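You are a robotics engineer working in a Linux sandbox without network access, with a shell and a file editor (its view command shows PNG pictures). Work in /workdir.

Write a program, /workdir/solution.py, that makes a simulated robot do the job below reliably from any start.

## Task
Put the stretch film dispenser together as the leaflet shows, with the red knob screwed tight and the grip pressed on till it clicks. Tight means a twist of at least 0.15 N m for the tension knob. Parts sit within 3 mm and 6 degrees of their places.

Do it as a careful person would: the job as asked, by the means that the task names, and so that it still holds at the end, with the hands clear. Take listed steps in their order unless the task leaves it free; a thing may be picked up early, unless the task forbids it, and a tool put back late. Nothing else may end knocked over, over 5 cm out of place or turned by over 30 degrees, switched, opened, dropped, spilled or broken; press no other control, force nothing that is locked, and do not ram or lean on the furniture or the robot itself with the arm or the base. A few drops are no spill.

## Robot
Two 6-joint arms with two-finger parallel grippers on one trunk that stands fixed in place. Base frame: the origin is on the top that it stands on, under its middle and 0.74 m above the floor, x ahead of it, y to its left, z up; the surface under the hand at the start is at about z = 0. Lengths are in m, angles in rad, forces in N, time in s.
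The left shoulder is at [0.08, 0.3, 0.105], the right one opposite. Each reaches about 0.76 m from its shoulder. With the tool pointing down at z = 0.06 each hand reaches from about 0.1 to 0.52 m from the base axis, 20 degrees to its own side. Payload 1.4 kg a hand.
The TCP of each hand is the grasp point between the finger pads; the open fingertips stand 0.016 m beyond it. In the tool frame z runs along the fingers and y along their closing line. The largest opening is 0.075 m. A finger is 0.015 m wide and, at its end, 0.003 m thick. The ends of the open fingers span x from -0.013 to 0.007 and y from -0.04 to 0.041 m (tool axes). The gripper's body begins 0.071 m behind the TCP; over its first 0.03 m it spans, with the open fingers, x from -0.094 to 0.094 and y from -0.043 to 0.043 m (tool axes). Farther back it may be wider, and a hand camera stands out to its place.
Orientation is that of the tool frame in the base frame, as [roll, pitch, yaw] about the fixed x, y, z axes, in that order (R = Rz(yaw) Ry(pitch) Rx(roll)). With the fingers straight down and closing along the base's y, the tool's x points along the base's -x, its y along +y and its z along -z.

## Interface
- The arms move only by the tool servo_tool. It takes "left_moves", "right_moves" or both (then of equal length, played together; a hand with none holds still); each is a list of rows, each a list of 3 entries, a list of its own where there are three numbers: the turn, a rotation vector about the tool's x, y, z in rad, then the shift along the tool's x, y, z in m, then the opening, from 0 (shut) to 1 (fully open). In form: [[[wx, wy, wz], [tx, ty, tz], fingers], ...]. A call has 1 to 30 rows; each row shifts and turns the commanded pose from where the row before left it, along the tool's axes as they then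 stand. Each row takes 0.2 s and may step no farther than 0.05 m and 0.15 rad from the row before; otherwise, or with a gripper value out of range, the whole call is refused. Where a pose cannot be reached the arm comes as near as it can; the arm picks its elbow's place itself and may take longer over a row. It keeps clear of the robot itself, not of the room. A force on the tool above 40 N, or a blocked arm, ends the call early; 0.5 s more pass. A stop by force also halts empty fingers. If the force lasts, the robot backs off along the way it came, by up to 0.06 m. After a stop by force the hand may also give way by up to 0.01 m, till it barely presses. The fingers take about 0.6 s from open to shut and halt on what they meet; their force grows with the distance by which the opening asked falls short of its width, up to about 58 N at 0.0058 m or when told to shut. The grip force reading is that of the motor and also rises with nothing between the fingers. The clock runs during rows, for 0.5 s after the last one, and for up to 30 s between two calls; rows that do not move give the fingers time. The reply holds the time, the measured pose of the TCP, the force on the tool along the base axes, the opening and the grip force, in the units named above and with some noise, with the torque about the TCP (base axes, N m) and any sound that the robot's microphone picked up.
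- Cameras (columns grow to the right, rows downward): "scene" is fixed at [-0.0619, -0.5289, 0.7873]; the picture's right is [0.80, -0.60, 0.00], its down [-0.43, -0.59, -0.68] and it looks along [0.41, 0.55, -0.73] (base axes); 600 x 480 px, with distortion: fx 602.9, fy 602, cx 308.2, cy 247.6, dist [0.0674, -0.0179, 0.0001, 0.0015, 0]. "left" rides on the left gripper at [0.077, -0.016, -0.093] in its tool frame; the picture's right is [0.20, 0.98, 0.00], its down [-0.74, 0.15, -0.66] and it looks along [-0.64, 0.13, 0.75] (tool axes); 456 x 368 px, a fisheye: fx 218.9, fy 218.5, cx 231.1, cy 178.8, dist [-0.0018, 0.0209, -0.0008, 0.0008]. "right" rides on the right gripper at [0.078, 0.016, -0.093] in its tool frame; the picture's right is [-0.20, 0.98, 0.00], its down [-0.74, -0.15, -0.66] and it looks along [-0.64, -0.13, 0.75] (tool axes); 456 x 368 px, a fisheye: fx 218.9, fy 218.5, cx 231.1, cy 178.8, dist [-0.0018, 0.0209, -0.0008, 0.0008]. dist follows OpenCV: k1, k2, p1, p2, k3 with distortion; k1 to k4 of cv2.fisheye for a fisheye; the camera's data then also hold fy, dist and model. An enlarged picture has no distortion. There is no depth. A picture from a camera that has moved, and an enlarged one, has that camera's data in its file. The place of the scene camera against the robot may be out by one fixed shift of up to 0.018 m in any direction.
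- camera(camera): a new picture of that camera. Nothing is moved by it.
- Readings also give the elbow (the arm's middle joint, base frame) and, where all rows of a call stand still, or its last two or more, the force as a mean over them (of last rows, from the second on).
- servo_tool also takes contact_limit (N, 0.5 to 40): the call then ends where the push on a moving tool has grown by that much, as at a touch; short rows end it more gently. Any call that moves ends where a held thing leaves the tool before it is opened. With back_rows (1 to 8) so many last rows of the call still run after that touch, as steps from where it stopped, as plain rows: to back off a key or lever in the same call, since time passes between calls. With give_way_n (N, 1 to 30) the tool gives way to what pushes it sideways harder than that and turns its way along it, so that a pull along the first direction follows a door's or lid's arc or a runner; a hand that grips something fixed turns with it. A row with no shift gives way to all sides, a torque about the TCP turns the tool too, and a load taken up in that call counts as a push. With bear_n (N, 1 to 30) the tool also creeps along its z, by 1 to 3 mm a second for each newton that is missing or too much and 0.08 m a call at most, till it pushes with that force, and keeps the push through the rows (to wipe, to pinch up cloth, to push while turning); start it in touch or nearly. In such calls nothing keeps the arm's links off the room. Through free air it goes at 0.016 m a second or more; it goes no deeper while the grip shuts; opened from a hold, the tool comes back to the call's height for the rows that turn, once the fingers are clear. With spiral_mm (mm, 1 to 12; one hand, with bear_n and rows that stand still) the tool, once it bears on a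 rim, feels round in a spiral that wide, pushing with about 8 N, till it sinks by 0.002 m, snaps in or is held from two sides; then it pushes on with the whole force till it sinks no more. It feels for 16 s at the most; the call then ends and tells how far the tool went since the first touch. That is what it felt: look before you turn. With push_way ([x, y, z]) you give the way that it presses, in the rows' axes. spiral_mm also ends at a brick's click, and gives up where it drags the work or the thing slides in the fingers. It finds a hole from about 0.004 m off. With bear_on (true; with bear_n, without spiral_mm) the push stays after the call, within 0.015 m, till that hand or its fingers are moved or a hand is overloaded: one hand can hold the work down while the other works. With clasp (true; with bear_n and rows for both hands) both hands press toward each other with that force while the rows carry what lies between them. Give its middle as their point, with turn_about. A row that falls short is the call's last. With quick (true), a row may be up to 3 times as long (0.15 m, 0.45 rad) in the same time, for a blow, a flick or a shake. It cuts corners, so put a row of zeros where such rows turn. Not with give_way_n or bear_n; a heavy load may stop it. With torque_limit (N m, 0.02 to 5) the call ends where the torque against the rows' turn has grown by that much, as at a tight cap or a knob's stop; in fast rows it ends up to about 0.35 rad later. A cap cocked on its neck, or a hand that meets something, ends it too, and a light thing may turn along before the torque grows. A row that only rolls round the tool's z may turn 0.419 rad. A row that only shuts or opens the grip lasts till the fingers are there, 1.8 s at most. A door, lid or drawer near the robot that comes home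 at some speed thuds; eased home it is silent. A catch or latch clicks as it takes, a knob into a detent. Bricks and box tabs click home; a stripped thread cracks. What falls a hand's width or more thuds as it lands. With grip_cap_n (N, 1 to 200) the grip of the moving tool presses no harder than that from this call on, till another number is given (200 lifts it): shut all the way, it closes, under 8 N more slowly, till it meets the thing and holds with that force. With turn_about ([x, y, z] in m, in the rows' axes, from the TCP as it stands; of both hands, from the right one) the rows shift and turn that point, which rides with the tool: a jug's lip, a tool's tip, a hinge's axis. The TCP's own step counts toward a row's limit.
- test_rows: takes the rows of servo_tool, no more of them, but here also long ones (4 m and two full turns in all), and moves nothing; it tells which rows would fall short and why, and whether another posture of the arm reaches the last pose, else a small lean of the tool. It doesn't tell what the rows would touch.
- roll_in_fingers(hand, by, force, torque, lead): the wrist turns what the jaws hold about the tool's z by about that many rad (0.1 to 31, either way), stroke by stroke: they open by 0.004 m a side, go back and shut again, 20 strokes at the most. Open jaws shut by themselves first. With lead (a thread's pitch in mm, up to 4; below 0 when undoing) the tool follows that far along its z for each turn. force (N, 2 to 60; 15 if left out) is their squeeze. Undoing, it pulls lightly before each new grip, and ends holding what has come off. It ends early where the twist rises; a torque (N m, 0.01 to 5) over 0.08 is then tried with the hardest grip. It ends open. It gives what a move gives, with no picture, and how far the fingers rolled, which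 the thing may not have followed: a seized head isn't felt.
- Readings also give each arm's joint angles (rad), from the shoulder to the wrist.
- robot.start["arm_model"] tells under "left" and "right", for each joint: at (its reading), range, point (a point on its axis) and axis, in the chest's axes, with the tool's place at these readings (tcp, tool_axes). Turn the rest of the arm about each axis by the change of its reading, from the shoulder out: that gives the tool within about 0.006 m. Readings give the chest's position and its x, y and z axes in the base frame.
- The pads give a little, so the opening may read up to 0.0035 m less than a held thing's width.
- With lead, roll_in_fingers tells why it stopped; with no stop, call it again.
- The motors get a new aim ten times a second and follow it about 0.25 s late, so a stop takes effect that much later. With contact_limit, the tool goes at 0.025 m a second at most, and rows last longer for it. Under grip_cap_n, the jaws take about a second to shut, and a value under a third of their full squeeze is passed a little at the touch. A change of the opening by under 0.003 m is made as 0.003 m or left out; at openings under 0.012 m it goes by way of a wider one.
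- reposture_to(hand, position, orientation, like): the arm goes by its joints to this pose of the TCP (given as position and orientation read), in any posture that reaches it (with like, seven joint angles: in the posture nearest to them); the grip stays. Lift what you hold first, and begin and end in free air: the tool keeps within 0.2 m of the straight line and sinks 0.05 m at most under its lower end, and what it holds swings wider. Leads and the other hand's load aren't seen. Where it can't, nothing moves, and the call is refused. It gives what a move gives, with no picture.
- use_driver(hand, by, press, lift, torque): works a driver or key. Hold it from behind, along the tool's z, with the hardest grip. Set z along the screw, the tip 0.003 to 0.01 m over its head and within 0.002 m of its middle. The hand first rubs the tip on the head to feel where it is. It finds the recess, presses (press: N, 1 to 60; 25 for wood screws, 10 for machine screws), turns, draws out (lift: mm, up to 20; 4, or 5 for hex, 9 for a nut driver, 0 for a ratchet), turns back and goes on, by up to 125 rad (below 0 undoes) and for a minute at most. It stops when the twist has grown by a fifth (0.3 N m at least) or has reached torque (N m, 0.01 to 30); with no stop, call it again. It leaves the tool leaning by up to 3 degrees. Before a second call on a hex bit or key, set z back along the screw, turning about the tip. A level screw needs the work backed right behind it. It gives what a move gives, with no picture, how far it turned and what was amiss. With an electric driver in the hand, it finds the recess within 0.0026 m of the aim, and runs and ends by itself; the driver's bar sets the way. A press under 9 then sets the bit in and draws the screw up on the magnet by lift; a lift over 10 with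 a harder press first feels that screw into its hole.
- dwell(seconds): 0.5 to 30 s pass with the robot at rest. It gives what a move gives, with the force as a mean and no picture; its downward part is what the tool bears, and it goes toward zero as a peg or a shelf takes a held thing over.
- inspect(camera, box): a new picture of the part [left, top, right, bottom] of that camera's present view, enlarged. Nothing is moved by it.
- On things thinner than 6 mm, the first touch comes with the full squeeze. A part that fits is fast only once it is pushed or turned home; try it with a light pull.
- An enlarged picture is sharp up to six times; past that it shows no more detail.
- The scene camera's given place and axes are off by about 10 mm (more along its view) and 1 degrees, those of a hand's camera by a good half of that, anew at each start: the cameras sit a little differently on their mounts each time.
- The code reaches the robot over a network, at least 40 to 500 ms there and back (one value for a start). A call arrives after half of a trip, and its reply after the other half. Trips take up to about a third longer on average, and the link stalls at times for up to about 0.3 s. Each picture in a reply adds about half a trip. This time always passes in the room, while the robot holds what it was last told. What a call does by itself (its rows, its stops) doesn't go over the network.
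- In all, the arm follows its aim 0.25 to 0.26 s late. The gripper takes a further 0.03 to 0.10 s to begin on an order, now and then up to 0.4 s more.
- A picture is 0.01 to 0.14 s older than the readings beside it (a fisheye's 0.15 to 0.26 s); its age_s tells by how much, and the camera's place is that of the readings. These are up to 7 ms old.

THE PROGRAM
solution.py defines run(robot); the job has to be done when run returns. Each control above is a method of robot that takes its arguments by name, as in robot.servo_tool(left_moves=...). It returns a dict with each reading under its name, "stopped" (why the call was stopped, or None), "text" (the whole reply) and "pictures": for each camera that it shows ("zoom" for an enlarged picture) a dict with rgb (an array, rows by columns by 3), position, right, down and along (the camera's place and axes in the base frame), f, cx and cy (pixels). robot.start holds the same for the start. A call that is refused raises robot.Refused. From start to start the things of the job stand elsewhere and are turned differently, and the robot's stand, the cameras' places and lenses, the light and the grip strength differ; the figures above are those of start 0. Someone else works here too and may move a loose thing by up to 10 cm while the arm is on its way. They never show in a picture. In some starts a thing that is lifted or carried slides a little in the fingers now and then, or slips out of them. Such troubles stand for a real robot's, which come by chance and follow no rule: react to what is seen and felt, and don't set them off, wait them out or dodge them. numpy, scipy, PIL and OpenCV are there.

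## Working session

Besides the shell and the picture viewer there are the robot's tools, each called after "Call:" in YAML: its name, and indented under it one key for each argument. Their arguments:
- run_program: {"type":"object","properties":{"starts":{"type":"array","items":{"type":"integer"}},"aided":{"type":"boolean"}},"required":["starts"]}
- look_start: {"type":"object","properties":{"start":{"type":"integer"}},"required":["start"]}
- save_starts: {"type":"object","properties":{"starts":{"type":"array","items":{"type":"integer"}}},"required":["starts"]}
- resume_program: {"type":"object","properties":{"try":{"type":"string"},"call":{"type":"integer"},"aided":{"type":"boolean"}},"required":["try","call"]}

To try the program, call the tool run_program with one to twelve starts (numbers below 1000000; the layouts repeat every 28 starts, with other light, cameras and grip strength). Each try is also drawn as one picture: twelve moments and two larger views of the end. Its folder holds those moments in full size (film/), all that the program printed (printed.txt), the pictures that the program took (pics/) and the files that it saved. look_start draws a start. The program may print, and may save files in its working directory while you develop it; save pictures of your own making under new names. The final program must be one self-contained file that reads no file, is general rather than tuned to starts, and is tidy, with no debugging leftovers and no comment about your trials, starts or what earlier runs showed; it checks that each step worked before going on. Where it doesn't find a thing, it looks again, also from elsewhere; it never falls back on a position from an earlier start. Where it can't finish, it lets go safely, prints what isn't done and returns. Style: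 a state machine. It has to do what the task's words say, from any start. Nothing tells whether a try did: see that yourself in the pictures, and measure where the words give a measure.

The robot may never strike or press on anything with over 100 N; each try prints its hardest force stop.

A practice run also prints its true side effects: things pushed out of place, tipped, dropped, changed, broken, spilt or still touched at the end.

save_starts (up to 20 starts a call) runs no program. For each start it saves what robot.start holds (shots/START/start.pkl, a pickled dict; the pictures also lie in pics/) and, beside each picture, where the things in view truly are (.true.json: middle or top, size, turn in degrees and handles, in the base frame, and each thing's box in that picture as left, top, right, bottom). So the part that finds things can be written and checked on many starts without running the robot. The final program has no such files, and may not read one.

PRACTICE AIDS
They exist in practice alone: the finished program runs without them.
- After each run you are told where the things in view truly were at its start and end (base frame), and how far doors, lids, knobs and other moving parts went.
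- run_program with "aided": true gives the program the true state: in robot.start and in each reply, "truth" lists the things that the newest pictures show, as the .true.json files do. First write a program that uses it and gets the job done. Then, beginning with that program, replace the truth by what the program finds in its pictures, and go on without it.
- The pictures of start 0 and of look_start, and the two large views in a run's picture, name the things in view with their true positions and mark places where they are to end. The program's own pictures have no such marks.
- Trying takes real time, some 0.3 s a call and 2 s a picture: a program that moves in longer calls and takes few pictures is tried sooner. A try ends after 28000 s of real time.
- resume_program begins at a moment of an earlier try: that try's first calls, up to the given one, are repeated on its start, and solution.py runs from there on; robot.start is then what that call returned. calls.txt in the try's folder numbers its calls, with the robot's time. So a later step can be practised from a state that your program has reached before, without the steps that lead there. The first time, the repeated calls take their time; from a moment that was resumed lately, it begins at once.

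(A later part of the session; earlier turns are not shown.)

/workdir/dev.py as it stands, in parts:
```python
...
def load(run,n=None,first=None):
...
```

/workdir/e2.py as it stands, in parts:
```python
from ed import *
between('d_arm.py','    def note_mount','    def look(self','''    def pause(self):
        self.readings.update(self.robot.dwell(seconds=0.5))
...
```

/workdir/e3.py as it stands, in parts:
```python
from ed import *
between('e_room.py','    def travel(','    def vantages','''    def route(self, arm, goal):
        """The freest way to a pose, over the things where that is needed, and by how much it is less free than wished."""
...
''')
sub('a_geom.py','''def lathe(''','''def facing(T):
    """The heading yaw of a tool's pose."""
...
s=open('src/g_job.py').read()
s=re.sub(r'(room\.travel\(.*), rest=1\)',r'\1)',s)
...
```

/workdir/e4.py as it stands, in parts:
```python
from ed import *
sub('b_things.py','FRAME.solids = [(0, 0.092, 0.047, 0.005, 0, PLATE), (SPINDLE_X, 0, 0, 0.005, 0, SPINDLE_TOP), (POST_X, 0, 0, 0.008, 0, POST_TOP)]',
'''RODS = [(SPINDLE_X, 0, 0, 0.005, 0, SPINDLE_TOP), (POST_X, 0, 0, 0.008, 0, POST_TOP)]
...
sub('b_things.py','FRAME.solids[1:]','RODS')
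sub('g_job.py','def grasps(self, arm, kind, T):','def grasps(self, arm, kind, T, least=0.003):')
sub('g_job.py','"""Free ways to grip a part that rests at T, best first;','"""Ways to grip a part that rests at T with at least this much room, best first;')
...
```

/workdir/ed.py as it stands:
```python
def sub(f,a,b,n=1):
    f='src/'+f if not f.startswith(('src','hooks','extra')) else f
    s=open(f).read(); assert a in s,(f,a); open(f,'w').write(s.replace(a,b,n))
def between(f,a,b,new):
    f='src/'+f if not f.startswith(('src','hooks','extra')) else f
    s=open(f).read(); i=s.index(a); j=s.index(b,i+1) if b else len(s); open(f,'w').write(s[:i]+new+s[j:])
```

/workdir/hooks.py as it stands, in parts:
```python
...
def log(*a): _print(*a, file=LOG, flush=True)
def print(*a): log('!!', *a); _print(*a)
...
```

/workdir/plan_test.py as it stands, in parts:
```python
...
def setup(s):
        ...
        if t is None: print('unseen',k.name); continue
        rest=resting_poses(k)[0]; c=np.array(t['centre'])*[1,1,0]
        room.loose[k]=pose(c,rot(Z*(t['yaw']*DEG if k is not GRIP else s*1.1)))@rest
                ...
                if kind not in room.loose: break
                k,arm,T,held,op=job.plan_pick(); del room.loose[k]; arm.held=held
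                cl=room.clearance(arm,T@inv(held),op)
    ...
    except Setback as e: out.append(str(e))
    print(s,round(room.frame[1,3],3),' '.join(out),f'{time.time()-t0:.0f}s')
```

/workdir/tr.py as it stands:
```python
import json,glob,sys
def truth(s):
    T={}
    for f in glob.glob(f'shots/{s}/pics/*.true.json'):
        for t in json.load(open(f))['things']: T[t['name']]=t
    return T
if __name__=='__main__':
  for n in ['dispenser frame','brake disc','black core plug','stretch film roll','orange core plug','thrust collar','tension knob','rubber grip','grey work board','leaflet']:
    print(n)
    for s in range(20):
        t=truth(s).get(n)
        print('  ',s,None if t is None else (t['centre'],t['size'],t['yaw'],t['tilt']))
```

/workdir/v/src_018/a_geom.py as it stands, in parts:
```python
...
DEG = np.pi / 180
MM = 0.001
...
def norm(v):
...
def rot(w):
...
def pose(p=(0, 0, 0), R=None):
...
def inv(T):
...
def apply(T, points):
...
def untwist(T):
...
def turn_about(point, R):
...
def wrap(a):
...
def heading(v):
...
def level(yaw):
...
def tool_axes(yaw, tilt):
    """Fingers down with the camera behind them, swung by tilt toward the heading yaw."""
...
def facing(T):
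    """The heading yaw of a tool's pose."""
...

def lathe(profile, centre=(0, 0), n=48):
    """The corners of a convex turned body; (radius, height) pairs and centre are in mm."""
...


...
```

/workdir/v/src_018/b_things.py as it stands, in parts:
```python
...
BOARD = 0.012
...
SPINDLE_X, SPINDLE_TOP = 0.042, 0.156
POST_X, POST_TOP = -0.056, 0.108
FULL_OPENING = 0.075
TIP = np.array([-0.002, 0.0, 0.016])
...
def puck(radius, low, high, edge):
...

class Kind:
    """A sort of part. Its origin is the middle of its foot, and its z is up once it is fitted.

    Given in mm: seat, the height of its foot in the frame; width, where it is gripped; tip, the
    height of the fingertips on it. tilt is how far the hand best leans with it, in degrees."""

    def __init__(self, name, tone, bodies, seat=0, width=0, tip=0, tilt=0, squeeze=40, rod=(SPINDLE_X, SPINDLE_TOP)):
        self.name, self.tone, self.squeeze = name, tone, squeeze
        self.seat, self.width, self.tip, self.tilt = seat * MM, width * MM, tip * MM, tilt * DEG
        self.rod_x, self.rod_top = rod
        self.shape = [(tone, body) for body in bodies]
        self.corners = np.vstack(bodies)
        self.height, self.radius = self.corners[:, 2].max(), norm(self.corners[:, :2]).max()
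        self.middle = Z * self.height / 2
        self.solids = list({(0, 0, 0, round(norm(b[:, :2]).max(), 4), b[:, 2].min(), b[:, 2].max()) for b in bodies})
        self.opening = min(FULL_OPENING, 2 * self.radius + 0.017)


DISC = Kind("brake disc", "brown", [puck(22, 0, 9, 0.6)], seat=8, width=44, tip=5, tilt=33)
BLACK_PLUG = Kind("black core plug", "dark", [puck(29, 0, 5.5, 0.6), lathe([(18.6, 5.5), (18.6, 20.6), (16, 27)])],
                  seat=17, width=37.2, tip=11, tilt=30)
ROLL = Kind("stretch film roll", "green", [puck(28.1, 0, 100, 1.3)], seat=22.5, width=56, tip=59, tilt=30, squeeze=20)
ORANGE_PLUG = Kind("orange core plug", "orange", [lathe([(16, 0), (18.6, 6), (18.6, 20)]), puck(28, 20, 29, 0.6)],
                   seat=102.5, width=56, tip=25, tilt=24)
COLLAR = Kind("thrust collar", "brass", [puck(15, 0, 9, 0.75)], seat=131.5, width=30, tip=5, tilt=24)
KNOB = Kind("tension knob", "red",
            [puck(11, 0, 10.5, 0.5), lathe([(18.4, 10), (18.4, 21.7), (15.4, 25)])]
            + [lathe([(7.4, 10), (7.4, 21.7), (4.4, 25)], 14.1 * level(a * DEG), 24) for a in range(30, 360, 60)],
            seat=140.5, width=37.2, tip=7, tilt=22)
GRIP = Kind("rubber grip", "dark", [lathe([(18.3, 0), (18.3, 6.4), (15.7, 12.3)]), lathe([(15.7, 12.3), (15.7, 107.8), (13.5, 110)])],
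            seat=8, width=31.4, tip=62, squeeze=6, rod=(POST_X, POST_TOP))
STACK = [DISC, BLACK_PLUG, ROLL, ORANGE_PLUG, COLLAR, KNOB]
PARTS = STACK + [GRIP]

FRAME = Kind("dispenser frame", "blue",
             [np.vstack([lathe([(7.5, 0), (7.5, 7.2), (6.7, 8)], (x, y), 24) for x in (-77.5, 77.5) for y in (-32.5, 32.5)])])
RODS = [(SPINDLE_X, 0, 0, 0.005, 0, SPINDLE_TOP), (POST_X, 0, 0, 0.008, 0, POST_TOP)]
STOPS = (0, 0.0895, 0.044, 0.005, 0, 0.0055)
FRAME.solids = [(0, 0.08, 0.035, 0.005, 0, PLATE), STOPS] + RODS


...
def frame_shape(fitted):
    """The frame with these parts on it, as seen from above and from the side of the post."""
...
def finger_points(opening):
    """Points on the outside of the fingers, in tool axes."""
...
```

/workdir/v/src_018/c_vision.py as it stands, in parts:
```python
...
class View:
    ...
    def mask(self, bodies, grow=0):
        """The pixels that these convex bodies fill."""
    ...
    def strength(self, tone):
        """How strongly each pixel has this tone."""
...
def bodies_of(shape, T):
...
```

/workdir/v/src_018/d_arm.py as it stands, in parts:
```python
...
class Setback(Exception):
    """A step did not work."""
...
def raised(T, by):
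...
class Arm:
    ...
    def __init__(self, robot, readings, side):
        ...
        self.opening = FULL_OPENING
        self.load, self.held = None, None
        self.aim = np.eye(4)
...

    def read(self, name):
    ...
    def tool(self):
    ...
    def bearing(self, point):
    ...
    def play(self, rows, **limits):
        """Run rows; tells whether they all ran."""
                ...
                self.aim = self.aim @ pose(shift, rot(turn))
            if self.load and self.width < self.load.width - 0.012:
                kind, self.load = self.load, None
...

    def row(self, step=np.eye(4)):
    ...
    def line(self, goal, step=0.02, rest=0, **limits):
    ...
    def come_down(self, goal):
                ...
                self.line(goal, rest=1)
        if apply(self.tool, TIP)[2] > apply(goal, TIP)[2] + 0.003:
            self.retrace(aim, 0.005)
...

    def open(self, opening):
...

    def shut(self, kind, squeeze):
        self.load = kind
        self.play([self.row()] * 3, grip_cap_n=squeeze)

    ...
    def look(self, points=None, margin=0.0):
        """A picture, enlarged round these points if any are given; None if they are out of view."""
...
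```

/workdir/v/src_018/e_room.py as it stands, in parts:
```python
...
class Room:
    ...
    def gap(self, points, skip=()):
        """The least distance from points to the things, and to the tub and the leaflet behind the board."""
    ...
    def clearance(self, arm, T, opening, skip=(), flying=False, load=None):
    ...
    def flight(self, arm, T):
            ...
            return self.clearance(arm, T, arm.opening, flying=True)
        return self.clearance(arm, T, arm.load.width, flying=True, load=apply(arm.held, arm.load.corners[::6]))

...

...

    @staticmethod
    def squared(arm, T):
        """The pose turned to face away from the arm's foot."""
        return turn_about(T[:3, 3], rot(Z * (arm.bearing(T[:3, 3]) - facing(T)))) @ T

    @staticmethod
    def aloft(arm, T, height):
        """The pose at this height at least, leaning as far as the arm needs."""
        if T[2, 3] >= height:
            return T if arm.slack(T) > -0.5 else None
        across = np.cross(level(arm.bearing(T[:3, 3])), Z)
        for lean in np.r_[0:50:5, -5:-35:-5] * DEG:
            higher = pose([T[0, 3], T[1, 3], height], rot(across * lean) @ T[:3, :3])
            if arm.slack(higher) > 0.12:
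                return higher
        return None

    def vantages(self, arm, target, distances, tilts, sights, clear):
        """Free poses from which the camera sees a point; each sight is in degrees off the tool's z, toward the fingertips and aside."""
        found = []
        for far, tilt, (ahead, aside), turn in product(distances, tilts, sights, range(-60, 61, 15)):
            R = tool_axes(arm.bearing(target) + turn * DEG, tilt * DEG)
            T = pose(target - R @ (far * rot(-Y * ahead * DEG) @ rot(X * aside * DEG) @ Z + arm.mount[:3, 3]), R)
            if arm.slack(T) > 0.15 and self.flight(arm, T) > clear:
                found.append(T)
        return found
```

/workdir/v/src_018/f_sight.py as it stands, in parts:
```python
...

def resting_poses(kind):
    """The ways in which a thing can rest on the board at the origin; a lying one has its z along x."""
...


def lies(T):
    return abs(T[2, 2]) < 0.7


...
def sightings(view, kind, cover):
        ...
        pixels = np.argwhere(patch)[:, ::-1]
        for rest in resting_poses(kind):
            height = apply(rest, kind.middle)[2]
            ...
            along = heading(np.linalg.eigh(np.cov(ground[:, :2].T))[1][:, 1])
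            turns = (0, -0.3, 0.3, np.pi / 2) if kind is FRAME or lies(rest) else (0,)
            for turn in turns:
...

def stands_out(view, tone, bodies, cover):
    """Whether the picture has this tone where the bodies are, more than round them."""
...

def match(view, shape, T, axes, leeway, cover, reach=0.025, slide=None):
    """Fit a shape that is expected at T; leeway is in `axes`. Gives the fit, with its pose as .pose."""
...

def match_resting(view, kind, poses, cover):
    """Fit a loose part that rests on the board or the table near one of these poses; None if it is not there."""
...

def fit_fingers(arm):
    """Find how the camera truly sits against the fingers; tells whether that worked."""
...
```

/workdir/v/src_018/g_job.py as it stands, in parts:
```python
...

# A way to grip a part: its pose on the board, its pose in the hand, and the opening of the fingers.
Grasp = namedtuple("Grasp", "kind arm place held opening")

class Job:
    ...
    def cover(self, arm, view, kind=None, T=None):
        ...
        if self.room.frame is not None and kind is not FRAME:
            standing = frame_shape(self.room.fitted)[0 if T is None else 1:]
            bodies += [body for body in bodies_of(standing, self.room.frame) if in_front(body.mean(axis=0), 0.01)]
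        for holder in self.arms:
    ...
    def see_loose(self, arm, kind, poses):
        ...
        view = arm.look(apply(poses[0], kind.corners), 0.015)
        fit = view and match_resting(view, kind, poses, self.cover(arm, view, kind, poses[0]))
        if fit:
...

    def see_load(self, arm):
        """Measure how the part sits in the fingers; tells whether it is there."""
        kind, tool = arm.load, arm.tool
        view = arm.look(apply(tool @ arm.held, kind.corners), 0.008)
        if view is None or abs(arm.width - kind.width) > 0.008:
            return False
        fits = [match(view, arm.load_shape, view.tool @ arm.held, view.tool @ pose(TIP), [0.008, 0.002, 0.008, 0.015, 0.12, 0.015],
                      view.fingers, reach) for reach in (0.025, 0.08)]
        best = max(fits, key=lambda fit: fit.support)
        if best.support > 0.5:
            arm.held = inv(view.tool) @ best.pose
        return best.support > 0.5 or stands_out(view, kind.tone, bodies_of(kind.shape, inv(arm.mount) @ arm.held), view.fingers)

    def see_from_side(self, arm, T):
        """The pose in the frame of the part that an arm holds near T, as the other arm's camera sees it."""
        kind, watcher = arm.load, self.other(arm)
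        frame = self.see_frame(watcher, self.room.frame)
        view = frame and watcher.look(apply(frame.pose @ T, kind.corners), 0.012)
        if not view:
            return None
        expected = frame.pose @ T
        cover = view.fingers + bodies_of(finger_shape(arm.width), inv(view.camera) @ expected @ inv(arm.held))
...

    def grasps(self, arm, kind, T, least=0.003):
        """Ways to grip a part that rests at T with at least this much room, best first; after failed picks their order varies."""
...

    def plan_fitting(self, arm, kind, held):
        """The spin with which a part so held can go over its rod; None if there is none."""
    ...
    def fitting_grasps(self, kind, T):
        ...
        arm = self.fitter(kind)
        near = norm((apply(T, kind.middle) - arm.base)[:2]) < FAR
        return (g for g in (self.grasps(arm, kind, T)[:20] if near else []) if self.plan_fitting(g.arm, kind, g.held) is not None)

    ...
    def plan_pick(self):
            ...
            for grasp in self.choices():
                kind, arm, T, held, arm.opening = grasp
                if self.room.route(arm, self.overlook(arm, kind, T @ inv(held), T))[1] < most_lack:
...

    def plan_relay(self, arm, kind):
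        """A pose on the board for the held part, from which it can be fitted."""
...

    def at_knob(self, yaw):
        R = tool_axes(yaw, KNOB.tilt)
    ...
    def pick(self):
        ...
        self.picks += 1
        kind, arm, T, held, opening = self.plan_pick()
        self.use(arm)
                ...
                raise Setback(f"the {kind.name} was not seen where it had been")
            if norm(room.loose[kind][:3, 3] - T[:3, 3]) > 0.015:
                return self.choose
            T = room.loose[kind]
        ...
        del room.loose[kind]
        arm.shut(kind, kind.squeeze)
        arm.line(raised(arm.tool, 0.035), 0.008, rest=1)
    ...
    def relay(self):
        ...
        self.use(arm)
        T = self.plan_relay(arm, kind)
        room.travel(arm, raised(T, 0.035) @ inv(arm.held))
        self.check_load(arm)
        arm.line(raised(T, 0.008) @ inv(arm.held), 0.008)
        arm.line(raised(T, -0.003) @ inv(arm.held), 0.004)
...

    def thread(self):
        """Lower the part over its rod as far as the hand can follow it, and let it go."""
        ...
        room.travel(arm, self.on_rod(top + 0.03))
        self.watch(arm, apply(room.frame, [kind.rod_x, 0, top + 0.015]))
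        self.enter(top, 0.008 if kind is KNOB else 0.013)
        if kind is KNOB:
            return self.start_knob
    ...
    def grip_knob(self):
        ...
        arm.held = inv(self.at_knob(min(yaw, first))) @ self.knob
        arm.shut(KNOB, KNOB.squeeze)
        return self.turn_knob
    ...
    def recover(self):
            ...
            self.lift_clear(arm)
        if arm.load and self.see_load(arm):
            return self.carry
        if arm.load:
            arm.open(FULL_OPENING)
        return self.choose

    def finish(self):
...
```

```bash
cd /workdir && cat > e5.py <<'EOF'
from ed import *
# ---- things
between('b_things.py','class Kind:','STACK = [', '''class Kind:
    """A sort of part. Its origin is the middle of its foot, and its z is up once it is fitted.

    Given in mm: seat, the height of its foot in the frame; width, where it is gripped; tip, the height
    of the fingertips on it; waist, the height at which it is gripped if it does not stand.
    Given in degrees: tilt, how far the hand best leans with it; rests, how far it may lean at rest."""

    def __init__(self, name, tone, bodies, seat=0, width=0, tip=0, waist=0, tilt=0, rests=(0,), squeeze=40,
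                 rod=(SPINDLE_X, SPINDLE_TOP)):
        self.name, self.tone, self.squeeze = name, tone, squeeze
        self.seat, self.width, self.tip, self.waist = seat * MM, width * MM, tip * MM, waist * MM
        self.tilt, self.rests, self.reversible = tilt * DEG, np.array(rests) * DEG, rests == (0, 90)
        self.rod_x, self.rod_top = rod
        self.shape = [(tone, body) for body in bodies]
        self.corners = np.vstack(bodies)
        self.height, self.radius = self.corners[:, 2].max(), norm(self.corners[:, :2]).max()
        self.middle = Z * self.height / 2
        self.solids = list({(0, 0, 0, round(norm(b[:, :2]).max(), 4), b[:, 2].min(), b[:, 2].max()) for b in bodies})
        self.opening = min(FULL_OPENING, 2 * self.radius + 0.017)

    def resting(self, lean):
        """Its pose on the board with its middle over the origin, leaning this far toward x."""
        R = rot(Y * lean) @ rot(Z * 30 * DEG * (lean > 0))
        return pose(Z * (BOARD - (self.corners @ R[2]).min()) - R @ self.middle * [1, 1, 0], R)

    def ready(self, T):
        """Whether it rests at T the way up in which it is picked for fitting."""
        return abs(np.cos(self.rests[0]) - T[2, 2]) < 0.25


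DISC = Kind("brake disc", "brown", [puck(22, 0, 9, 0.6)], seat=8, width=44, tip=5, waist=4.5, tilt=33, rests=(0, 90))
BLACK_PLUG = Kind("black core plug", "dark", [puck(29, 0, 5.5, 0.6), lathe([(18.6, 5.5), (18.6, 20.6), (16, 27)])],
                  seat=17, width=37.2, tip=11, waist=3, tilt=30, rests=(0, 121, 180))
ROLL = Kind("stretch film roll", "green", [puck(28.1, 0, 100, 1.3)],
            seat=22.5, width=56, tip=59, waist=58, tilt=30, rests=(0, 90), squeeze=20)
ORANGE_PLUG = Kind("orange core plug", "orange", [lathe([(16, 0), (18.6, 6), (18.6, 20)]), puck(28, 20, 29, 0.6)],
                   seat=102.5, width=56, tip=25, waist=24.5, tilt=24, rests=(0, 59, 180))
COLLAR = Kind("thrust collar", "brass", [puck(15, 0, 9, 0.75)], seat=131.5, width=30, tip=5, waist=4.5, tilt=24, rests=(0, 90))
KNOB = Kind("tension knob", "red",
            [puck(11, 0, 10.5, 0.5), lathe([(18.4, 10), (18.4, 21.7), (15.4, 25)])]
            + [lathe([(7.4, 10), (7.4, 21.7), (4.4, 25)], 14.1 * level(a * DEG), 24) for a in range(30, 360, 60)],
            seat=140.5, width=37.2, tip=7, waist=16.5, tilt=22, rests=(0, 53, 90, 180))
GRIP = Kind("rubber grip", "dark", [lathe([(18.3, 0), (18.3, 6.4), (15.7, 12.3)]), lathe([(15.7, 12.3), (15.7, 107.8), (13.5, 110)])],
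            seat=8, width=31.4, waist=62, rests=(91.4,), squeeze=6, rod=(POST_X, POST_TOP))
''')
# ---- sight
between('f_sight.py','def resting_poses','def lies','')
sub('f_sight.py','for rest in resting_poses(kind):','for rest in map(kind.resting, kind.rests):')
between('f_sight.py','def stands_out','def match(', '''def stands_out(view, tone, bodies, cover, contrast):
    """Whether the picture has this tone where the bodies are; dark ones have to be darker than their ground by contrast."""
    free = ~view.mask(cover, 3)
    inner = view.mask(bodies)
    rim = view.mask(bodies, 10) & ~inner & free
    if (inner & free).sum() < 200 or rim.sum() < 50:
        return False
    if tone == "dark":
        return np.percentile(view.light[rim], 65) - np.median(view.light[inner & free]) > contrast
    return (view.strength(tone)[inner & free] > 0.15).mean() > 0.45


''')
EOF
python3 e5.py && cat > t20.py <<'EOF'
from dev import *
import re
job,D=load('018_start15',503)
L=open('runs/018_start15/log.txt').read().split('\n')
for l in L:
    if 'see_loose' in l and 'grip' in l and (' ok ' in l or re.search(r'NO 0\.[6-9]',l)): print(l[:150])
EOF
python3 t20.py | head -20
```

```text
060_see_loose ok 0.76 n90  left rubber grip [ 500.5 -190.6   32.6] shift [ 55.6 114.7   2.3] up -0.0 tilt [-28.5 -49.7] err [16.1 17.7  2.2] ttilt 91
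203_see_loose ok 0.84 n154  right rubber grip [ 489.9 -193.2   25.8] shift [-10.6  -2.6  -6.8] up -0.0 tilt [-27.6 -50.2] err [15.4  8.6 -4.8] ttilt 9
209_see_loose ok 0.82 n165  right rubber grip [ 488.1 -190.7   27.4] shift [-1.8  2.5  1.6] up -0.0 tilt [-26.5 -50.8] err [14.7 10.6 -3.5] ttilt 91
294_see_loose ok 0.67 n116  right rubber grip [ 486.6 -194.4   24.9] shift [-1.5 -3.8 -2.5] up -0.0 tilt [-27.9 -50. ] err [11.8  7.6 -5.7] ttilt 91
459_see_loose ok 0.85 n196  right rubber grip [ 489.3 -188.1   26.1] shift [2.7 6.3 1.3] up -0.0 tilt [-28.2 -49.9] err [14.2 14.  -4. ] ttilt 91
461_see_loose NO 0.82 n155  right rubber grip [ 489.5 -188.1   27.2] shift [ 0.2 -0.   1.1] up -0.0 tilt [-28.2 -49.9] err [14.4 14.  -2.6] ttilt 91
478_see_loose ok 0.73 n133  left rubber grip [ 494.4 -193.    29.5] shift [58.3 80.1 -0.8] up -0.0 tilt [-28.2 -49.9] err [19.4  9.2 -0.8] ttilt 91
481_see_loose ok 0.91 n200  right rubber grip [ 489.3 -188.3   26.8] shift [-5.1  4.7 -2.7] up -0.0 tilt [-28.1 -49.9] err [14.3 13.8 -3.4] ttilt 91
483_see_loose NO 0.79 n150  right rubber grip [ 489.7 -188.7   27.6] shift [ 0.4 -0.4  0.8] up -0.0 tilt [-28.3 -49.8] err [14.5 13.5 -2.4] ttilt 91
486_see_loose NO 0.69 n88  right rubber grip [256.9 139.3  32.8] shift [ -84.9 -132.3    2.5] up -0.0 tilt [55.1 15.5] err [-138.2  404.1    2.3] ttil
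500_see_loose ok 0.70 n129  left rubber grip [ 493.4 -192.1   30.4] shift [60.6 80.4  0.1] up -0.0 tilt [-27.6 -50.2] err [18.9  9.7 -0.2] ttilt 91
503_see_loose ok 0.87 n190  right rubber grip [ 488.7 -188.4   26.3] shift [-4.7  3.7 -4.1] up -0.0 tilt [-28.  -49.9] err [13.8 13.7 -4.3] ttilt 91
505_see_loose ok 0.86 n161  right rubber grip [ 489.2 -187.9   26.9] shift [0.5 0.5 0.6] up -0.0 tilt [-28.1 -49.9] err [14.3 14.2 -3.3] ttilt 91
```

```bash
cd /workdir && cat > e6.py <<'EOF'
from ed import *
between('f_sight.py','def match_resting','def fit_fingers','''def match_resting(view, kind, poses, cover, thorough):
    """Fit a loose part that rests near one of these poses; None if it is not there.

    A thorough search also tries every other way in which it may have come to rest there."""
    def trials(poses, lean, doubt):
        for T, slide in product(poses, (0.2, None)):
            fit = match(view, kind.shape, T, pose(apply(T, kind.middle)), [0.03, 0.03, 0.005, lean, lean, 0.3], cover, 0.04, slide)
            lowest = apply(fit.pose, kind.corners)[:, 2].min()
            merit = fit.support - doubt - 0.06 * (not kind.ready(fit.pose)) - ((lowest - np.clip(lowest, 0, BOARD)) / 0.03) ** 2
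            bodies, contrast = bodies_of(kind.shape, inv(view.camera) @ fit.pose), 0.1 if merit > 0.75 else 0.25
            if merit > 0.58 and fit.points > 40 and stands_out(view, kind.tone, bodies, cover, contrast):
                yield merit, fit

    def turned(T, angles):
        return [turn_about(apply(T, kind.middle), rot(Z * angle * DEG)) @ T for angle in angles]

    likely = [U for T in poses for U in turned(T, (0, 180) if kind is GRIP else (0, -20, 20) if kind is KNOB else (0,))]
    found = list(trials(likely, 0.015, 0))
    if thorough and all(merit < 0.75 for merit, _ in found):
        rests = [pose(apply(poses[0], kind.middle) * [1, 1, 0]) @ kind.resting(lean) for lean in kind.rests]
        every = [U for T in rests for U in turned(T, range(0, 360, 30) if lies(T) else (0, -20, 20))]
        found += trials(poses + every, 0.12, 0.06)
    return max(found, key=lambda pair: pair[0], default=(0, None))[1]


''')
sub('f_sight.py',"turns = (0, -0.3, 0.3, np.pi / 2) if kind is FRAME or lies(rest) else (0,)","turns = (0, -0.3, 0.3, np.pi / 2) if kind is FRAME or lies(rest) else (0,)")
# ---- arm
sub('d_arm.py',"self.load, self.held = None, None","self.load = self.held = self.span = None")
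sub('d_arm.py',"self.width < self.load.width - 0.012","self.width < self.span - 0.012")
sub('d_arm.py','''    def shut(self, kind, squeeze):
        self.load = kind
        self.play([self.row()] * 3, grip_cap_n=squeeze)''','''    def shut(self, kind, span):
        """Grip a part where it is this wide."""
        self.load, self.span = kind, span
        self.play([self.row()] * 3, grip_cap_n=kind.squeeze)''')
sub('d_arm.py',"apply(goal, TIP)[2] + 0.003:","apply(goal, TIP)[2] + 0.006:")
sub('e_room.py',"self.clearance(arm, T, arm.load.width, flying=True","self.clearance(arm, T, arm.span, flying=True")
# ---- job
g='g_job.py'
sub(g,'''# A way to grip a part: its pose on the board, its pose in the hand, and the opening of the fingers.
Grasp = namedtuple("Grasp", "kind arm place held opening")''','''# A way to grip a part: its pose on the board, its pose in the hand, its width there and the opening of the fingers.
Grasp = namedtuple("Grasp", "kind arm place held span opening")''')
sub(g,'''            standing = frame_shape(self.room.fitted)[0 if T is None else 1:]
''','''            standing = frame_shape(self.room.fitted)[1:]
''')
sub(g,"self.cover(arm, view, kind, poses[0]))","self.cover(arm, view, kind, poses[0]), self.setbacks > 0)")
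between(g,'    def see_load','    def see_from_side','''    def see_load(self, arm):
        """Measure how the part sits in the fingers, in which it may have slid and swung; tells whether it was seen."""
        kind, T, tip, across = arm.load, arm.tool @ arm.held, apply(arm.tool, TIP), arm.tool[:3, 1]
        slid = [raised(turn_about(tip, rot(across * swung * DEG)) @ T, -down * MM) for down in (0, 8, 16, 24, 32) for swung in (0, -14, 14)]
        best = None
        for guesses in ([T], slid):
            view = arm.look(np.vstack([apply(U, kind.corners) for U in guesses]), 0.008)
            if view is None or abs(arm.width - arm.span) > 0.008:
                return False
            for U, reach in product(guesses, (0.025, 0.08)):
                fit = match(view, arm.load_shape, U, view.tool @ pose(TIP), [0.008, 0.002, 0.008, 0.015, 0.12, 0.015], view.fingers, reach)
                if best is None or fit.support > best.support + 0.05 * (U is not T):
                    best = fit
            if best.support > 0.75:
                break
        seen = best.support > max(0.35, 0.62 - 0.04 * self.picks)
        if seen:
            arm.held = inv(arm.tool) @ best.pose
        return seen

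''')
between(g,'    def grasps(self','    def plan_fitting','''    @staticmethod
    def standing_grips(kind, T, bearing):
        """The tool's poses on a part that stands at T, each with the part's pose as it is then counted, and its awkwardness."""
        for spin in np.arange(0, 360, 60 if kind is KNOB else 12) * DEG:
            spun = T @ pose(R=rot(Z * spin))
            turn = abs(wrap(heading(spun[:3, 0]) - bearing)) / DEG
            for tilt in np.r_[kind.tilt + np.array([0, -4, 6, 12]) * DEG, np.array([2, 12, 44]) * DEG] if turn < 105 else []:
                R = tool_axes(0, tilt)
                yield spun @ pose(Z * kind.tip - R @ TIP, R), spun, turn / 25 + abs(tilt - kind.tilt) / DEG / 5

    @staticmethod
    def lying_grips(kind, T):
        """The same for a part that lies or is upside down; the farther the hand can then right it, the better."""
        for U in [T] + [T @ turn_about(kind.middle, rot(X * np.pi))] * kind.reversible:
            waist, ground = apply(U, Z * kind.waist), apply(U, kind.corners)[:, 2].min()
            first, step = (heading(U[:3, 2]), 180) if lies(U) else (heading(U[:3, 0]), 60 if kind is KNOB else 20)
            for yaw, tilt in product(first + np.arange(0, 360, step) * DEG, np.array([0, -10, 10, -20, 20, -30, 32, 44]) * DEG):
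                R, lowest = tool_axes(yaw, tilt), ground + 0.004 + 0.005 * abs(tilt)
                tip = waist + R[:, 2] * np.clip((waist[2] - lowest) / np.cos(tilt), 0.004, 0.0105)
                grasp = raised(pose(tip - R @ TIP, R), max(0, lowest - tip[2]))
                needed = righting_tilt(inv(grasp) @ U)
                yield grasp, U, abs(tilt) / DEG / 10 + (kind is not GRIP) * abs(needed - np.clip(needed, -25 * DEG, 40 * DEG)) / DEG / 2

    def grasps(self, arm, kind, T, least=0.003):
        """Ways to grip a part that rests at T with at least this much room, best first; after failed picks their order varies."""
        room, found, chance = self.room, [], np.random.default_rng(self.picks)
        span = kind.width if kind.ready(T) else 2 * kind.radius - 0.003 * (kind is KNOB)
        for grasp, U, awkward in self.standing_grips(kind, T, arm.bearing(T[:3, 3])) if T[2, 2] > 0.75 else self.lying_grips(kind, T):
            poses = [grasp, raised(grasp, 0.035), self.hover(kind, grasp, T, 0.008)]
            for opening, merit in ((kind.opening, 0), (span + 0.009, -8)):
                clear = min(room.clearance(arm, V, opening, [kind]) for V in poses)
                over = self.overlook(arm, kind, grasp, T) if clear > least else None
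                if over is not None and room.clearance(arm, over, opening, [kind]) > 0.008:
                    merit += min(clear, 0.016) / MM - awkward + chance.normal() * np.clip(self.picks - 2, 0, 4)
                    found.append((merit, Grasp(kind, arm, U, inv(grasp) @ U, span, opening)))
                    break
        return [grasp for _, grasp in sorted(found, key=lambda pair: -pair[0])]

    def placings(self, arm, kind, held, poses, skip=(), aside=0):
        """The free spins about the vertical for these poses of a held part, best first; the hand best faces so many degrees aside."""
        found = []
        for spin in np.arange(0, 360, 8) * DEG:
            tools = [turn_about(T[:3, 3], rot(Z * spin)) @ T @ inv(held) for T in poses]
            slack = min(arm.slack(T) for T in tools)
            if slack > 0.1:
                turn = abs(abs(wrap(facing(tools[0]) - arm.bearing(tools[0][:3, 3]))) / DEG - aside)
                clear = min(self.room.clearance(arm, T, kind.opening, skip) for T in tools)
                if clear > 0.003:
                    found.append((min(clear, 0.025) * 1000 - turn / 10 + min(slack, 0.25) * 20, spin))
        return [pose(R=rot(Z * spin)) for _, spin in sorted(found, reverse=True)]

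''')
sub(g,'''        near = norm((apply(T, kind.middle) - arm.base)[:2]) < FAR
        return (g for g in (self.grasps(arm, kind, T)[:20] if near else []) if''','''        handy = kind.ready(T) and norm((apply(T, kind.middle) - arm.base)[:2]) < FAR
        return (g for g in (self.grasps(arm, kind, T)[:20] if handy else []) if''')
sub(g,"kind, arm, T, held, arm.opening = grasp","kind, arm, T, held, _, arm.opening = grasp")
between(g,'    def plan_relay','    def at_knob','''    def settings(self, arm, kind):
        """The ways to set the held part down at the origin, each with the lean that it is left with: the least first."""
        rest = kind.resting(kind.rests[0])
        if kind is GRIP:
            yield rest @ pose(R=rot(Z * (heading(arm.held[2, :3]) - 30 * DEG))), 0
            return
        needed = righting_tilt(arm.held)
        points = np.vstack([kind.corners, apply(inv(arm.held), finger_points(round(arm.span, 3)))])
        for lean in sorted(np.r_[0, needed - np.arange(-38, 47, 7) * DEG], key=abs):
            R = rot(arm.held[1, :3] * lean)
            yield pose(Z * (BOARD - (points @ R[2]).min()) - R @ kind.middle * [1, 1, 0], R), lean

    def plan_relay(self, arm, kind):
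        """A pose on the board for the held part, from which it can be fitted or else righted further."""
        room, rest = self.room, kind.resting(kind.rests[0])
        sides = (-1, 1) if arm is self.left and kind is not GRIP else (-1,)
        spots = [room.frame[:3, 3] * [1, 1, 0] + [x, side * y, 0]
                 for x, y, side in product(np.arange(-0.06, 0.1, 0.03), np.arange(0.26, 0.1, -0.03), sides)]
        spots.sort(key=lambda p: 0.1 * norm(p - self.fitter(kind).base) - min(room.gap(p[None] + Z * 0.017), 0.085))
        for (setting, lean), spot in product(self.settings(arm, kind), spots):
            T = pose(spot) @ setting
            for spin in self.placings(arm, kind, arm.held, [T, raised(T, 0.04)], aside=90 * (abs(lean) > 0.4))[:None if kind is GRIP else 1]:
                spun = turn_about(T[:3, 3], spin[:3, :3])
                ends = [spun @ pose(spot, rot(Z * more * DEG)) @ rest for more in (0, -20, 20)]
                if all(any(self.fitting_grasps(kind, U)) for U in ends):
                    return spun @ T
        raise Setback(f"there is no room to set the {kind.name} down")

''')
sub(g,"kind, arm, T, held, opening = self.plan_pick()","kind, arm, T, held, span, opening = self.plan_pick()")
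sub(g,"            if norm(room.loose[kind][:3, 3] - T[:3, 3]) > 0.015:\n","            change = untwist(inv(T) @ room.loose[kind])\n            if norm(change[:3]) > 0.015 or norm(change[3:]) > 0.45:\n")
between(g,"        arm.shut(kind, kind.squeeze)","    def thread",'''        arm.shut(kind, span)
        arm.line(raised(arm.tool, 0.035), 0.008, rest=1)
        self.check_load(arm)
        due = kind is self.kind and arm is self.fitter(kind) and kind.ready(T)
        self.spin = self.plan_fitting(arm, kind, arm.held) if due else None
        return self.relay if self.spin is None else self.thread

    def relay(self):
        """Set the held part down where, and how, it can be taken better."""
        arm, kind, room = self.arm, self.arm.load, self.room
        self.use(arm)
        room.travel(arm, raised(self.plan_relay(arm, kind), 0.035) @ inv(arm.held))
        self.see_load(arm)
        T = arm.tool @ arm.held
        T = raised(T, BOARD - np.vstack([apply(T, kind.corners), apply(arm.tool, finger_points(round(arm.span, 3)))])[:, 2].min())
        arm.line(raised(T, 0.008) @ inv(arm.held), 0.008)
        arm.line(raised(T, -0.003) @ inv(arm.held), 0.004)
        arm.open(kind.opening)
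        arm.line(self.hover(kind, arm.tool, T, 0.015), 0.012, rest=1)
        if not self.see_loose(arm, kind, [T if kind is GRIP else pose(apply(T, kind.middle) * [1, 1, 0]) @ kind.resting(0)]):
            self.scan(arm, [kind])
        return self.choose

''')
sub(g,"        self.watch(arm, apply(room.frame, [kind.rod_x, 0, top + 0.015]))\n","        self.watch(arm, apply(room.frame, [kind.rod_x, 0, top + 0.015]))\n        self.check_load(arm)\n")
sub(g,"arm.shut(KNOB, KNOB.squeeze)","arm.shut(KNOB, KNOB.width)")
sub(g,'''        if arm.load and self.see_load(arm):
            return self.carry
        if arm.load:
            arm.open(FULL_OPENING)
        return self.choose
''','''        return self.relay if arm.load else self.choose
''')
sub('a_geom.py','def lathe(','''def righting_tilt(held):
    """The tool's tilt at which a part that is so held stands upright."""
    return np.arctan2(-held[0, 2], -held[2, 2])


def lathe(''')
EOF
python3 e6.py && sed -i 's/rest=resting_poses(k)\[0\]/rest=k.resting(k.rests[0])/; s/k,arm,T,held,op=job.plan_pick(); del room.loose\[k\]; arm.held=held/k,arm,T,held,sp,op=job.plan_pick(); del room.loose[k]; arm.held=held; arm.span=sp/' plan_test.py && time python3 plan_test.py 2>&1 | head -30
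```

```text
0 0.115 braL16 blaL16 strL84 oraR16> oraL68 thrL9 tenR24> tenL25 rubR47 6s
1 0.115 braL16 blaL26 strL78 oraR20> oraL49 thrL19 tenR22> tenL25 rubR6 6s
2 0.115 braL21 blaL26 strL98 oraR33> oraL49 thrL20 tenR68> tenL25 rubR82 6s
3 0.115 braL9 blaL20 thrR19> strL99 oraR11> oraL26 thrL49 tenR28> tenL25 rubR44 8s
4 0.115 braL10 blaL40 strL65 oraR19> oraL48 thrL22 tenR28> tenL25 rubR82 6s
5 0.115 braL21 blaL32 thrR19> strL69 oraR26> oraL26 thrL49 tenR14> tenL25 rubR82 8s
6 0.165 braL11 blaL21 strL60 oraR25> oraL49 thrL23 rubR18> tenR8> tenL47 rubR82 7s
7 0.065 braL16 blaL16 strL97 oraR17> oraL33 thrR16> thrL33 tenR14> tenL55 rubR44 8s
8 0.215 braL32 blaL8 strL101 oraL18 thrL17 tenR22> tenL42 rubR47 4s
9 0.115 braL18 blaL17 thrR20> strL82 oraR31> oraL26 thrL49 tenR25> tenL25 rubR52 8s
10 0.115 braL16 blaL21 strL85 oraR30> oraL49 thrL36 tenR37> tenL25 rubR13 6s
11 0.065 braL35 blaL16 thrR3> strL88 oraR16> oraL24 thrL33 tenR45> tenL55 rubR22> rubR75 7s
12 0.115 braL27 blaL34 strL67 oraL67 thrL20 tenR44> tenL25 rubR16> there is no room to set the rubber grip down 5s
13 0.215 braL16 blaL23 strL58 oraL16 thrL61 tenR12> tenL42 rubR56 3s
14 0.115 braL21 blaL16 strL96 oraR25> oraL68 thrL8 tenR24> tenL25 rubR75 6s
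15 0.115 braL8> braL30 blaL53 strL88 oraR33> oraL52 thrL32 tenR29> tenL25 rubR10 9s
16 0.065 braL18 blaL19 strL98 oraR28> oraL33 thrL13 tenR15> tenL55 rubR82 6s
17 0.115 braL10 blaL26 strL72 oraR18> oraL49 thrL17 tenL54 rubR40 6s
18 0.115 braL7 blaL19 thrR22> strL84 oraR16> oraL26 thrL49 tenL54 rubR21 8s
19 0.115 braL21 blaL21 strL88 oraL28 thrL28 tenL54 rubR24 3s
real	2m6.441s
user	2m6.456s
sys	0m0.116s
```

```bash
cd /workdir && cat > t21.py <<'EOF'
from plan_test import *
job=setup(12); room=job.room
for k in STACK: room.fitted.append(k); del room.loose[k]
job.kind=GRIP
k,arm,T,held,sp,op=job.plan_pick(); del room.loose[k]; arm.held=held; arm.span=sp
G=T@inv(held); print(T[:3,3]*1e3,np.degrees(heading(T[:3,2])),'tool yaw',np.degrees(facing(G)),'tilt',np.degrees(np.arcsin(-G[2,0])),np.degrees(righting_tilt(held)),apply(inv(held),TIP)*1e3)
S,_=next(job.settings(arm,k)); U=S@inv(held); print('setting tool',U[:3,:3],apply(U,TIP)*1e3)
for spot in ([.325,-.145,0],[.265,-.145,0],[.385,-.085,0]):
    T=pose(spot)@S
    sp=job.placings(arm,k,held,[T,raised(T,.04)]); print(spot,[int(np.degrees(heading((s@T)[:3,2]))) for s in sp])
    print('  fit',[a for a in range(-180,180,10) if any(job.fitting_grasps(k,pose(spot,rot(Z*a*DEG))@k.resting(k.rests[0])))])
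EOF
python3 t21.py
```

```text
[ 393.7 -408.6   30.5] 36.3042895726867 tool yaw 36.3042895726867 tilt 43.99999999999999 135.4 [ 6.4 -3.7 69.5]
setting tool [[-0.7 -0.   0.7]
 [-0.6  0.5 -0.6]
 [-0.3 -0.9 -0.4]] [14.4 -6.4 25.1]
[0.325, -0.145, 0] []
  fit [-180, -170, -160, -150, -140, -130, -120, -110, -100, -90, -80, -70, -60, -50, -40, -30, -20, -10, 0, 10, 20, 30, 40, 50, 60, 70, 80, 90, 100, 110, 120, 130, 140, 150, 160, 170]
[0.265, -0.145, 0] []
  fit [-180, -170, -160, -150, -140, -130, -120, -110, -100, -90, -80, -70, -60, -50, -40, -30, -20, -10, 0, 10, 20, 30, 40, 50, 60, 70, 80, 90, 100, 110, 120, 130, 140, 150, 160, 170]
[0.385, -0.085, 0] []
  fit [-180, -170, -160, -150, -140, -130, -120, -110, -100, -90, -80, -70, -60, -50, -40, -30, -20, -10, 0, 10, 20, 30, 40, 50, 60, 70, 80, 90, 100, 110, 120, 130, 140, 150, 160, 170]
```

```bash
cd /workdir && cat > e7.py <<'EOF'
from ed import *
g='g_job.py'
sub(g,"rot(Z * (heading(arm.held[2, :3]) - 30 * DEG))), 0","rot(-Z * (heading(arm.held[2, :3]) + 30 * DEG))), 0")
between(g,"        room.travel(arm, raised(self.plan_relay","        arm.line(raised(T, 0.008)",'''        T = self.plan_relay(arm, kind)
        room.travel(arm, raised(T, 0.035) @ inv(arm.held))
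        self.see_load(arm)
''')
EOF
python3 e7.py; python3 plan_test.py 12 6 11 15; cat > t22.py <<'EOF'
"""offline: right a fallen part by relays, with a simple model of how it flops"""
from plan_test import *
BAS={BLACK_PLUG:[(66,0),(135,121),(181,180)],ORANGE_PLUG:[(40,0),(112,59),(181,180)],KNOB:[(32,0),(75,53),(115,90),(181,180)],ROLL:[(27,0),(181,90)],DISC:[(75,0),(181,90)],COLLAR:[(70,0),(181,90)]}
rng=np.random.default_rng(int(sys.argv[1]))
for trial in range(int(sys.argv[2])):
    s=int(rng.integers(20)); job=setup(s); room=job.room; kind=[BLACK_PLUG,ORANGE_PLUG,KNOB,ROLL,KNOB,ORANGE_PLUG,BLACK_PLUG,DISC][trial%8]
    for k in STACK[:STACK.index(kind)]: room.fitted.append(k); del room.loose[k]
    p0=room.loose.pop(kind)[:3,3]; job.kind=kind; lean=rng.choice(kind.rests[1:])
    while True:
        t=rng.random(); p=(p0*t+(1-t)*apply(room.frame,X*SPINDLE_X)+rng.normal(size=3)*.03)*[1,1,0]
        T=pose(p,rot(Z*rng.random()*6.3))@kind.resting(lean)
        if room.gap(apply(T,kind.corners))>0.002: break
    room.loose[kind]=T; out=[f'{s} {kind.name[:6]} {np.degrees(lean):.0f} at {(p-room.frame[:3,3])[:2]*1e3} h{np.degrees(heading(T[:3,2])):.0f}:']; t0=time.time()
    try:
        for it in range(6):
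            job.picks+=1
            k,arm,T,held,sp,op=job.plan_pick(); del room.loose[k]; arm.held=held; arm.span=sp
            cl=room.clearance(arm,T@inv(held),op)
            if k is kind and arm is job.fitter(k) and k.ready(T) and job.plan_fitting(arm,k,held) is not None: out.append('DONE'); break
            U=job.plan_relay(arm,k); th=np.degrees(np.arccos(np.clip(U[2,2],-1,1)))
            out.append(f'{k.name[:3]}{arm.side[0].upper()}{cl*1e3:.0f} t{np.degrees(np.arcsin(-(T@inv(held))[2,0])):.0f}>{np.degrees(np.arcsin(-(U@inv(held))[2,0])):.0f} ={th:.0f}')
            if k is not GRIP: U=pose(apply(U,k.middle)*[1,1,0],rot(Z*heading(U[:3,2])))@k.resting(next(r for b,r in BAS[k] if th<b)*DEG)
            room.loose[k]=U
        else: out.append('LOOP')
    except Setback as e: out.append(str(e))
    print(' '.join(out),f'{time.time()-t0:.0f}s',flush=True)
EOF
(timeout 500 python3 t22.py 1 16 > v/o1.txt 2>&1 &) ; timeout 500 python3 t22.py 2 16 > v/o2.txt 2>&1; sleep 5; cat v/o1.txt v/o2.txt | head -50
```

```text
12 0.115 braL27 blaL34 strL67 oraL67 thrL20 tenR44> tenL25 rubR16> rubR82 7s
6 0.165 braL11 blaL21 strL60 oraR25> oraL49 thrL23 rubR18> tenR8> tenL40 rubR82 11s
11 0.065 braL35 blaL16 thrR3> strL88 oraR16> oraL24 thrL33 tenR45> tenL55 rubR22> rubR75 12s
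15 0.115 braL8> braL30 blaL53 strL88 oraR33> oraL52 thrL32 tenR29> tenL25 rubR10 12s
9 black  180 at [ 12.  184.3] h153: blaL29 t-30>46 =104 blaL33 t-30>46 =45 DONE 10s
5 orange 180 at [  75.  -154.9] h-166: oraR24 t-30>46 =104 oraR19 t-20>39 =0 DONE 8s
16 tensio 53 at [  74.1 -212.3] h146: tenR51 t-20>33 =0 DONE 1s
18 stretc 90 at [ 37.3 165.9] h58: thrR22 t24>24 =0 strL13 t-30>60 =0 DONE 8s
4 tensio 53 at [ 132.9 -263.5] h-139: tenR8 t32>-21 =0 DONE 1s
19 orange 180 at [  24.9 -252. ] h-176: oraR26 t-30>46 =104 oraR27 t-20>39 =0 DONE 6s
18 black  180 at [ 44.1 226.4] h-76: blaL35 t-30>46 =104 blaL18 t-20>46 =55 DONE 9s
10 brake  90 at [107.    6.8] h174: braL-5 t32>-58 =0 DONE 3s
6 black  180 at [ 67.1 117.5] h-28: blaL12 t44>-38 =98 blaL22 t0>46 =75 blaL39 t0>46 =75 blaL24 t-10>46 =65 DONE 16s
19 orange 180 at [  32.2 -236.2] h76: oraR26 t-30>46 =104 oraR27 t-20>39 =0 DONE 6s
17 tensio 180 at [  71.7 -196.2] h95: tenR26 t-30>46 =104 tenR19 t-20>46 =24 DONE 5s
11 stretc 90 at [88.6 83.8] h123: thrR4 t36>36 =0 strL20 t44>-46 =0 DONE 5s
8 tensio 180 at [ 43.  -98.2] h136: tenR15 t44>-38 =98 tenR51 t0>46 =44 tenR56 t-0>46 =7 DONE 5s
10 orange 59 at [ -31.6 -226.7] h-98: oraR54 t32>-27 =0 DONE 2s
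8 black  180 at [127.9  94.6] h102: blaL23 t44>-38 =98 blaL21 t-10>46 =65 DONE 9s
16 black  121 at [-16.8 231.2] h125: blaL27 t-30>46 =45 DONE 5s
11 orange 180 at [ 131.  -331.6] h170: oraR13 t44>-38 =98 oraR21 t-20>39 =0 DONE 6s
11 tensio 180 at [  44.9 -254.7] h-146: tenR26 t-30>46 =104 tenR32 t-30>46 =14 DONE 5s
9 stretc 90 at [ 68.1 183.7] h180: thrR20 t24>24 =0 strL27 t44>-46 =0 DONE 6s
17 tensio 53 at [   2.9 -202.5] h139: tenR51 t-20>33 =0 DONE 1s
13 orange 180 at [ -48.6 -128.1] h-22: oraR23 t-30>46 =104 oraR32 t-20>-38 =41 oraR40 t32>46 =45 oraR24 t-20>-38 =41 oraR23 t-20>-38 =41 oraR40 t32>46 =45 LOOP 18s
19 black  180 at [ 60.  100.3] h75: blaL5 t10>-38 =132 blaL37 t-30>46 =45 DONE 11s
15 brake  90 at [ 57.6 105.1] h165: strL23 t30>30 =0 braL21 t-10>46 =34 DONE 9s
2 black  180 at [-55.  239.3] h-7: blaL35 t-30>46 =104 blaL25 t-20>46 =55 DONE 8s
16 orange 180 at [  71.6 -405.4] h147: oraR15 t44>-38 =98 oraR20 t-20>39 =0 DONE 6s
16 tensio 180 at [ 121.2 -194.5] h-158: tenR23 t-30>46 =104 tenR32 t-30>46 =14 DONE 4s
2 stretc 90 at [ 50.2 165.2] h168: strL27 t44>-46 =0 DONE 2s
14 tensio 90 at [ 53.7 -78.9] h-129: tenR3 t44>-46 =0 DONE 1s
16 orange 180 at [  59.7 -360.7] h-134: oraR18 t32>-38 =110 oraR24 t-20>39 =0 DONE 5s
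7 black  121 at [116.1 276.3] h-155: blaL10 t32>-38 =51 DONE 4s
13 brake  90 at [  72.6 -178. ] h97: braR21 t44>-46 =0 DONE 2s
```

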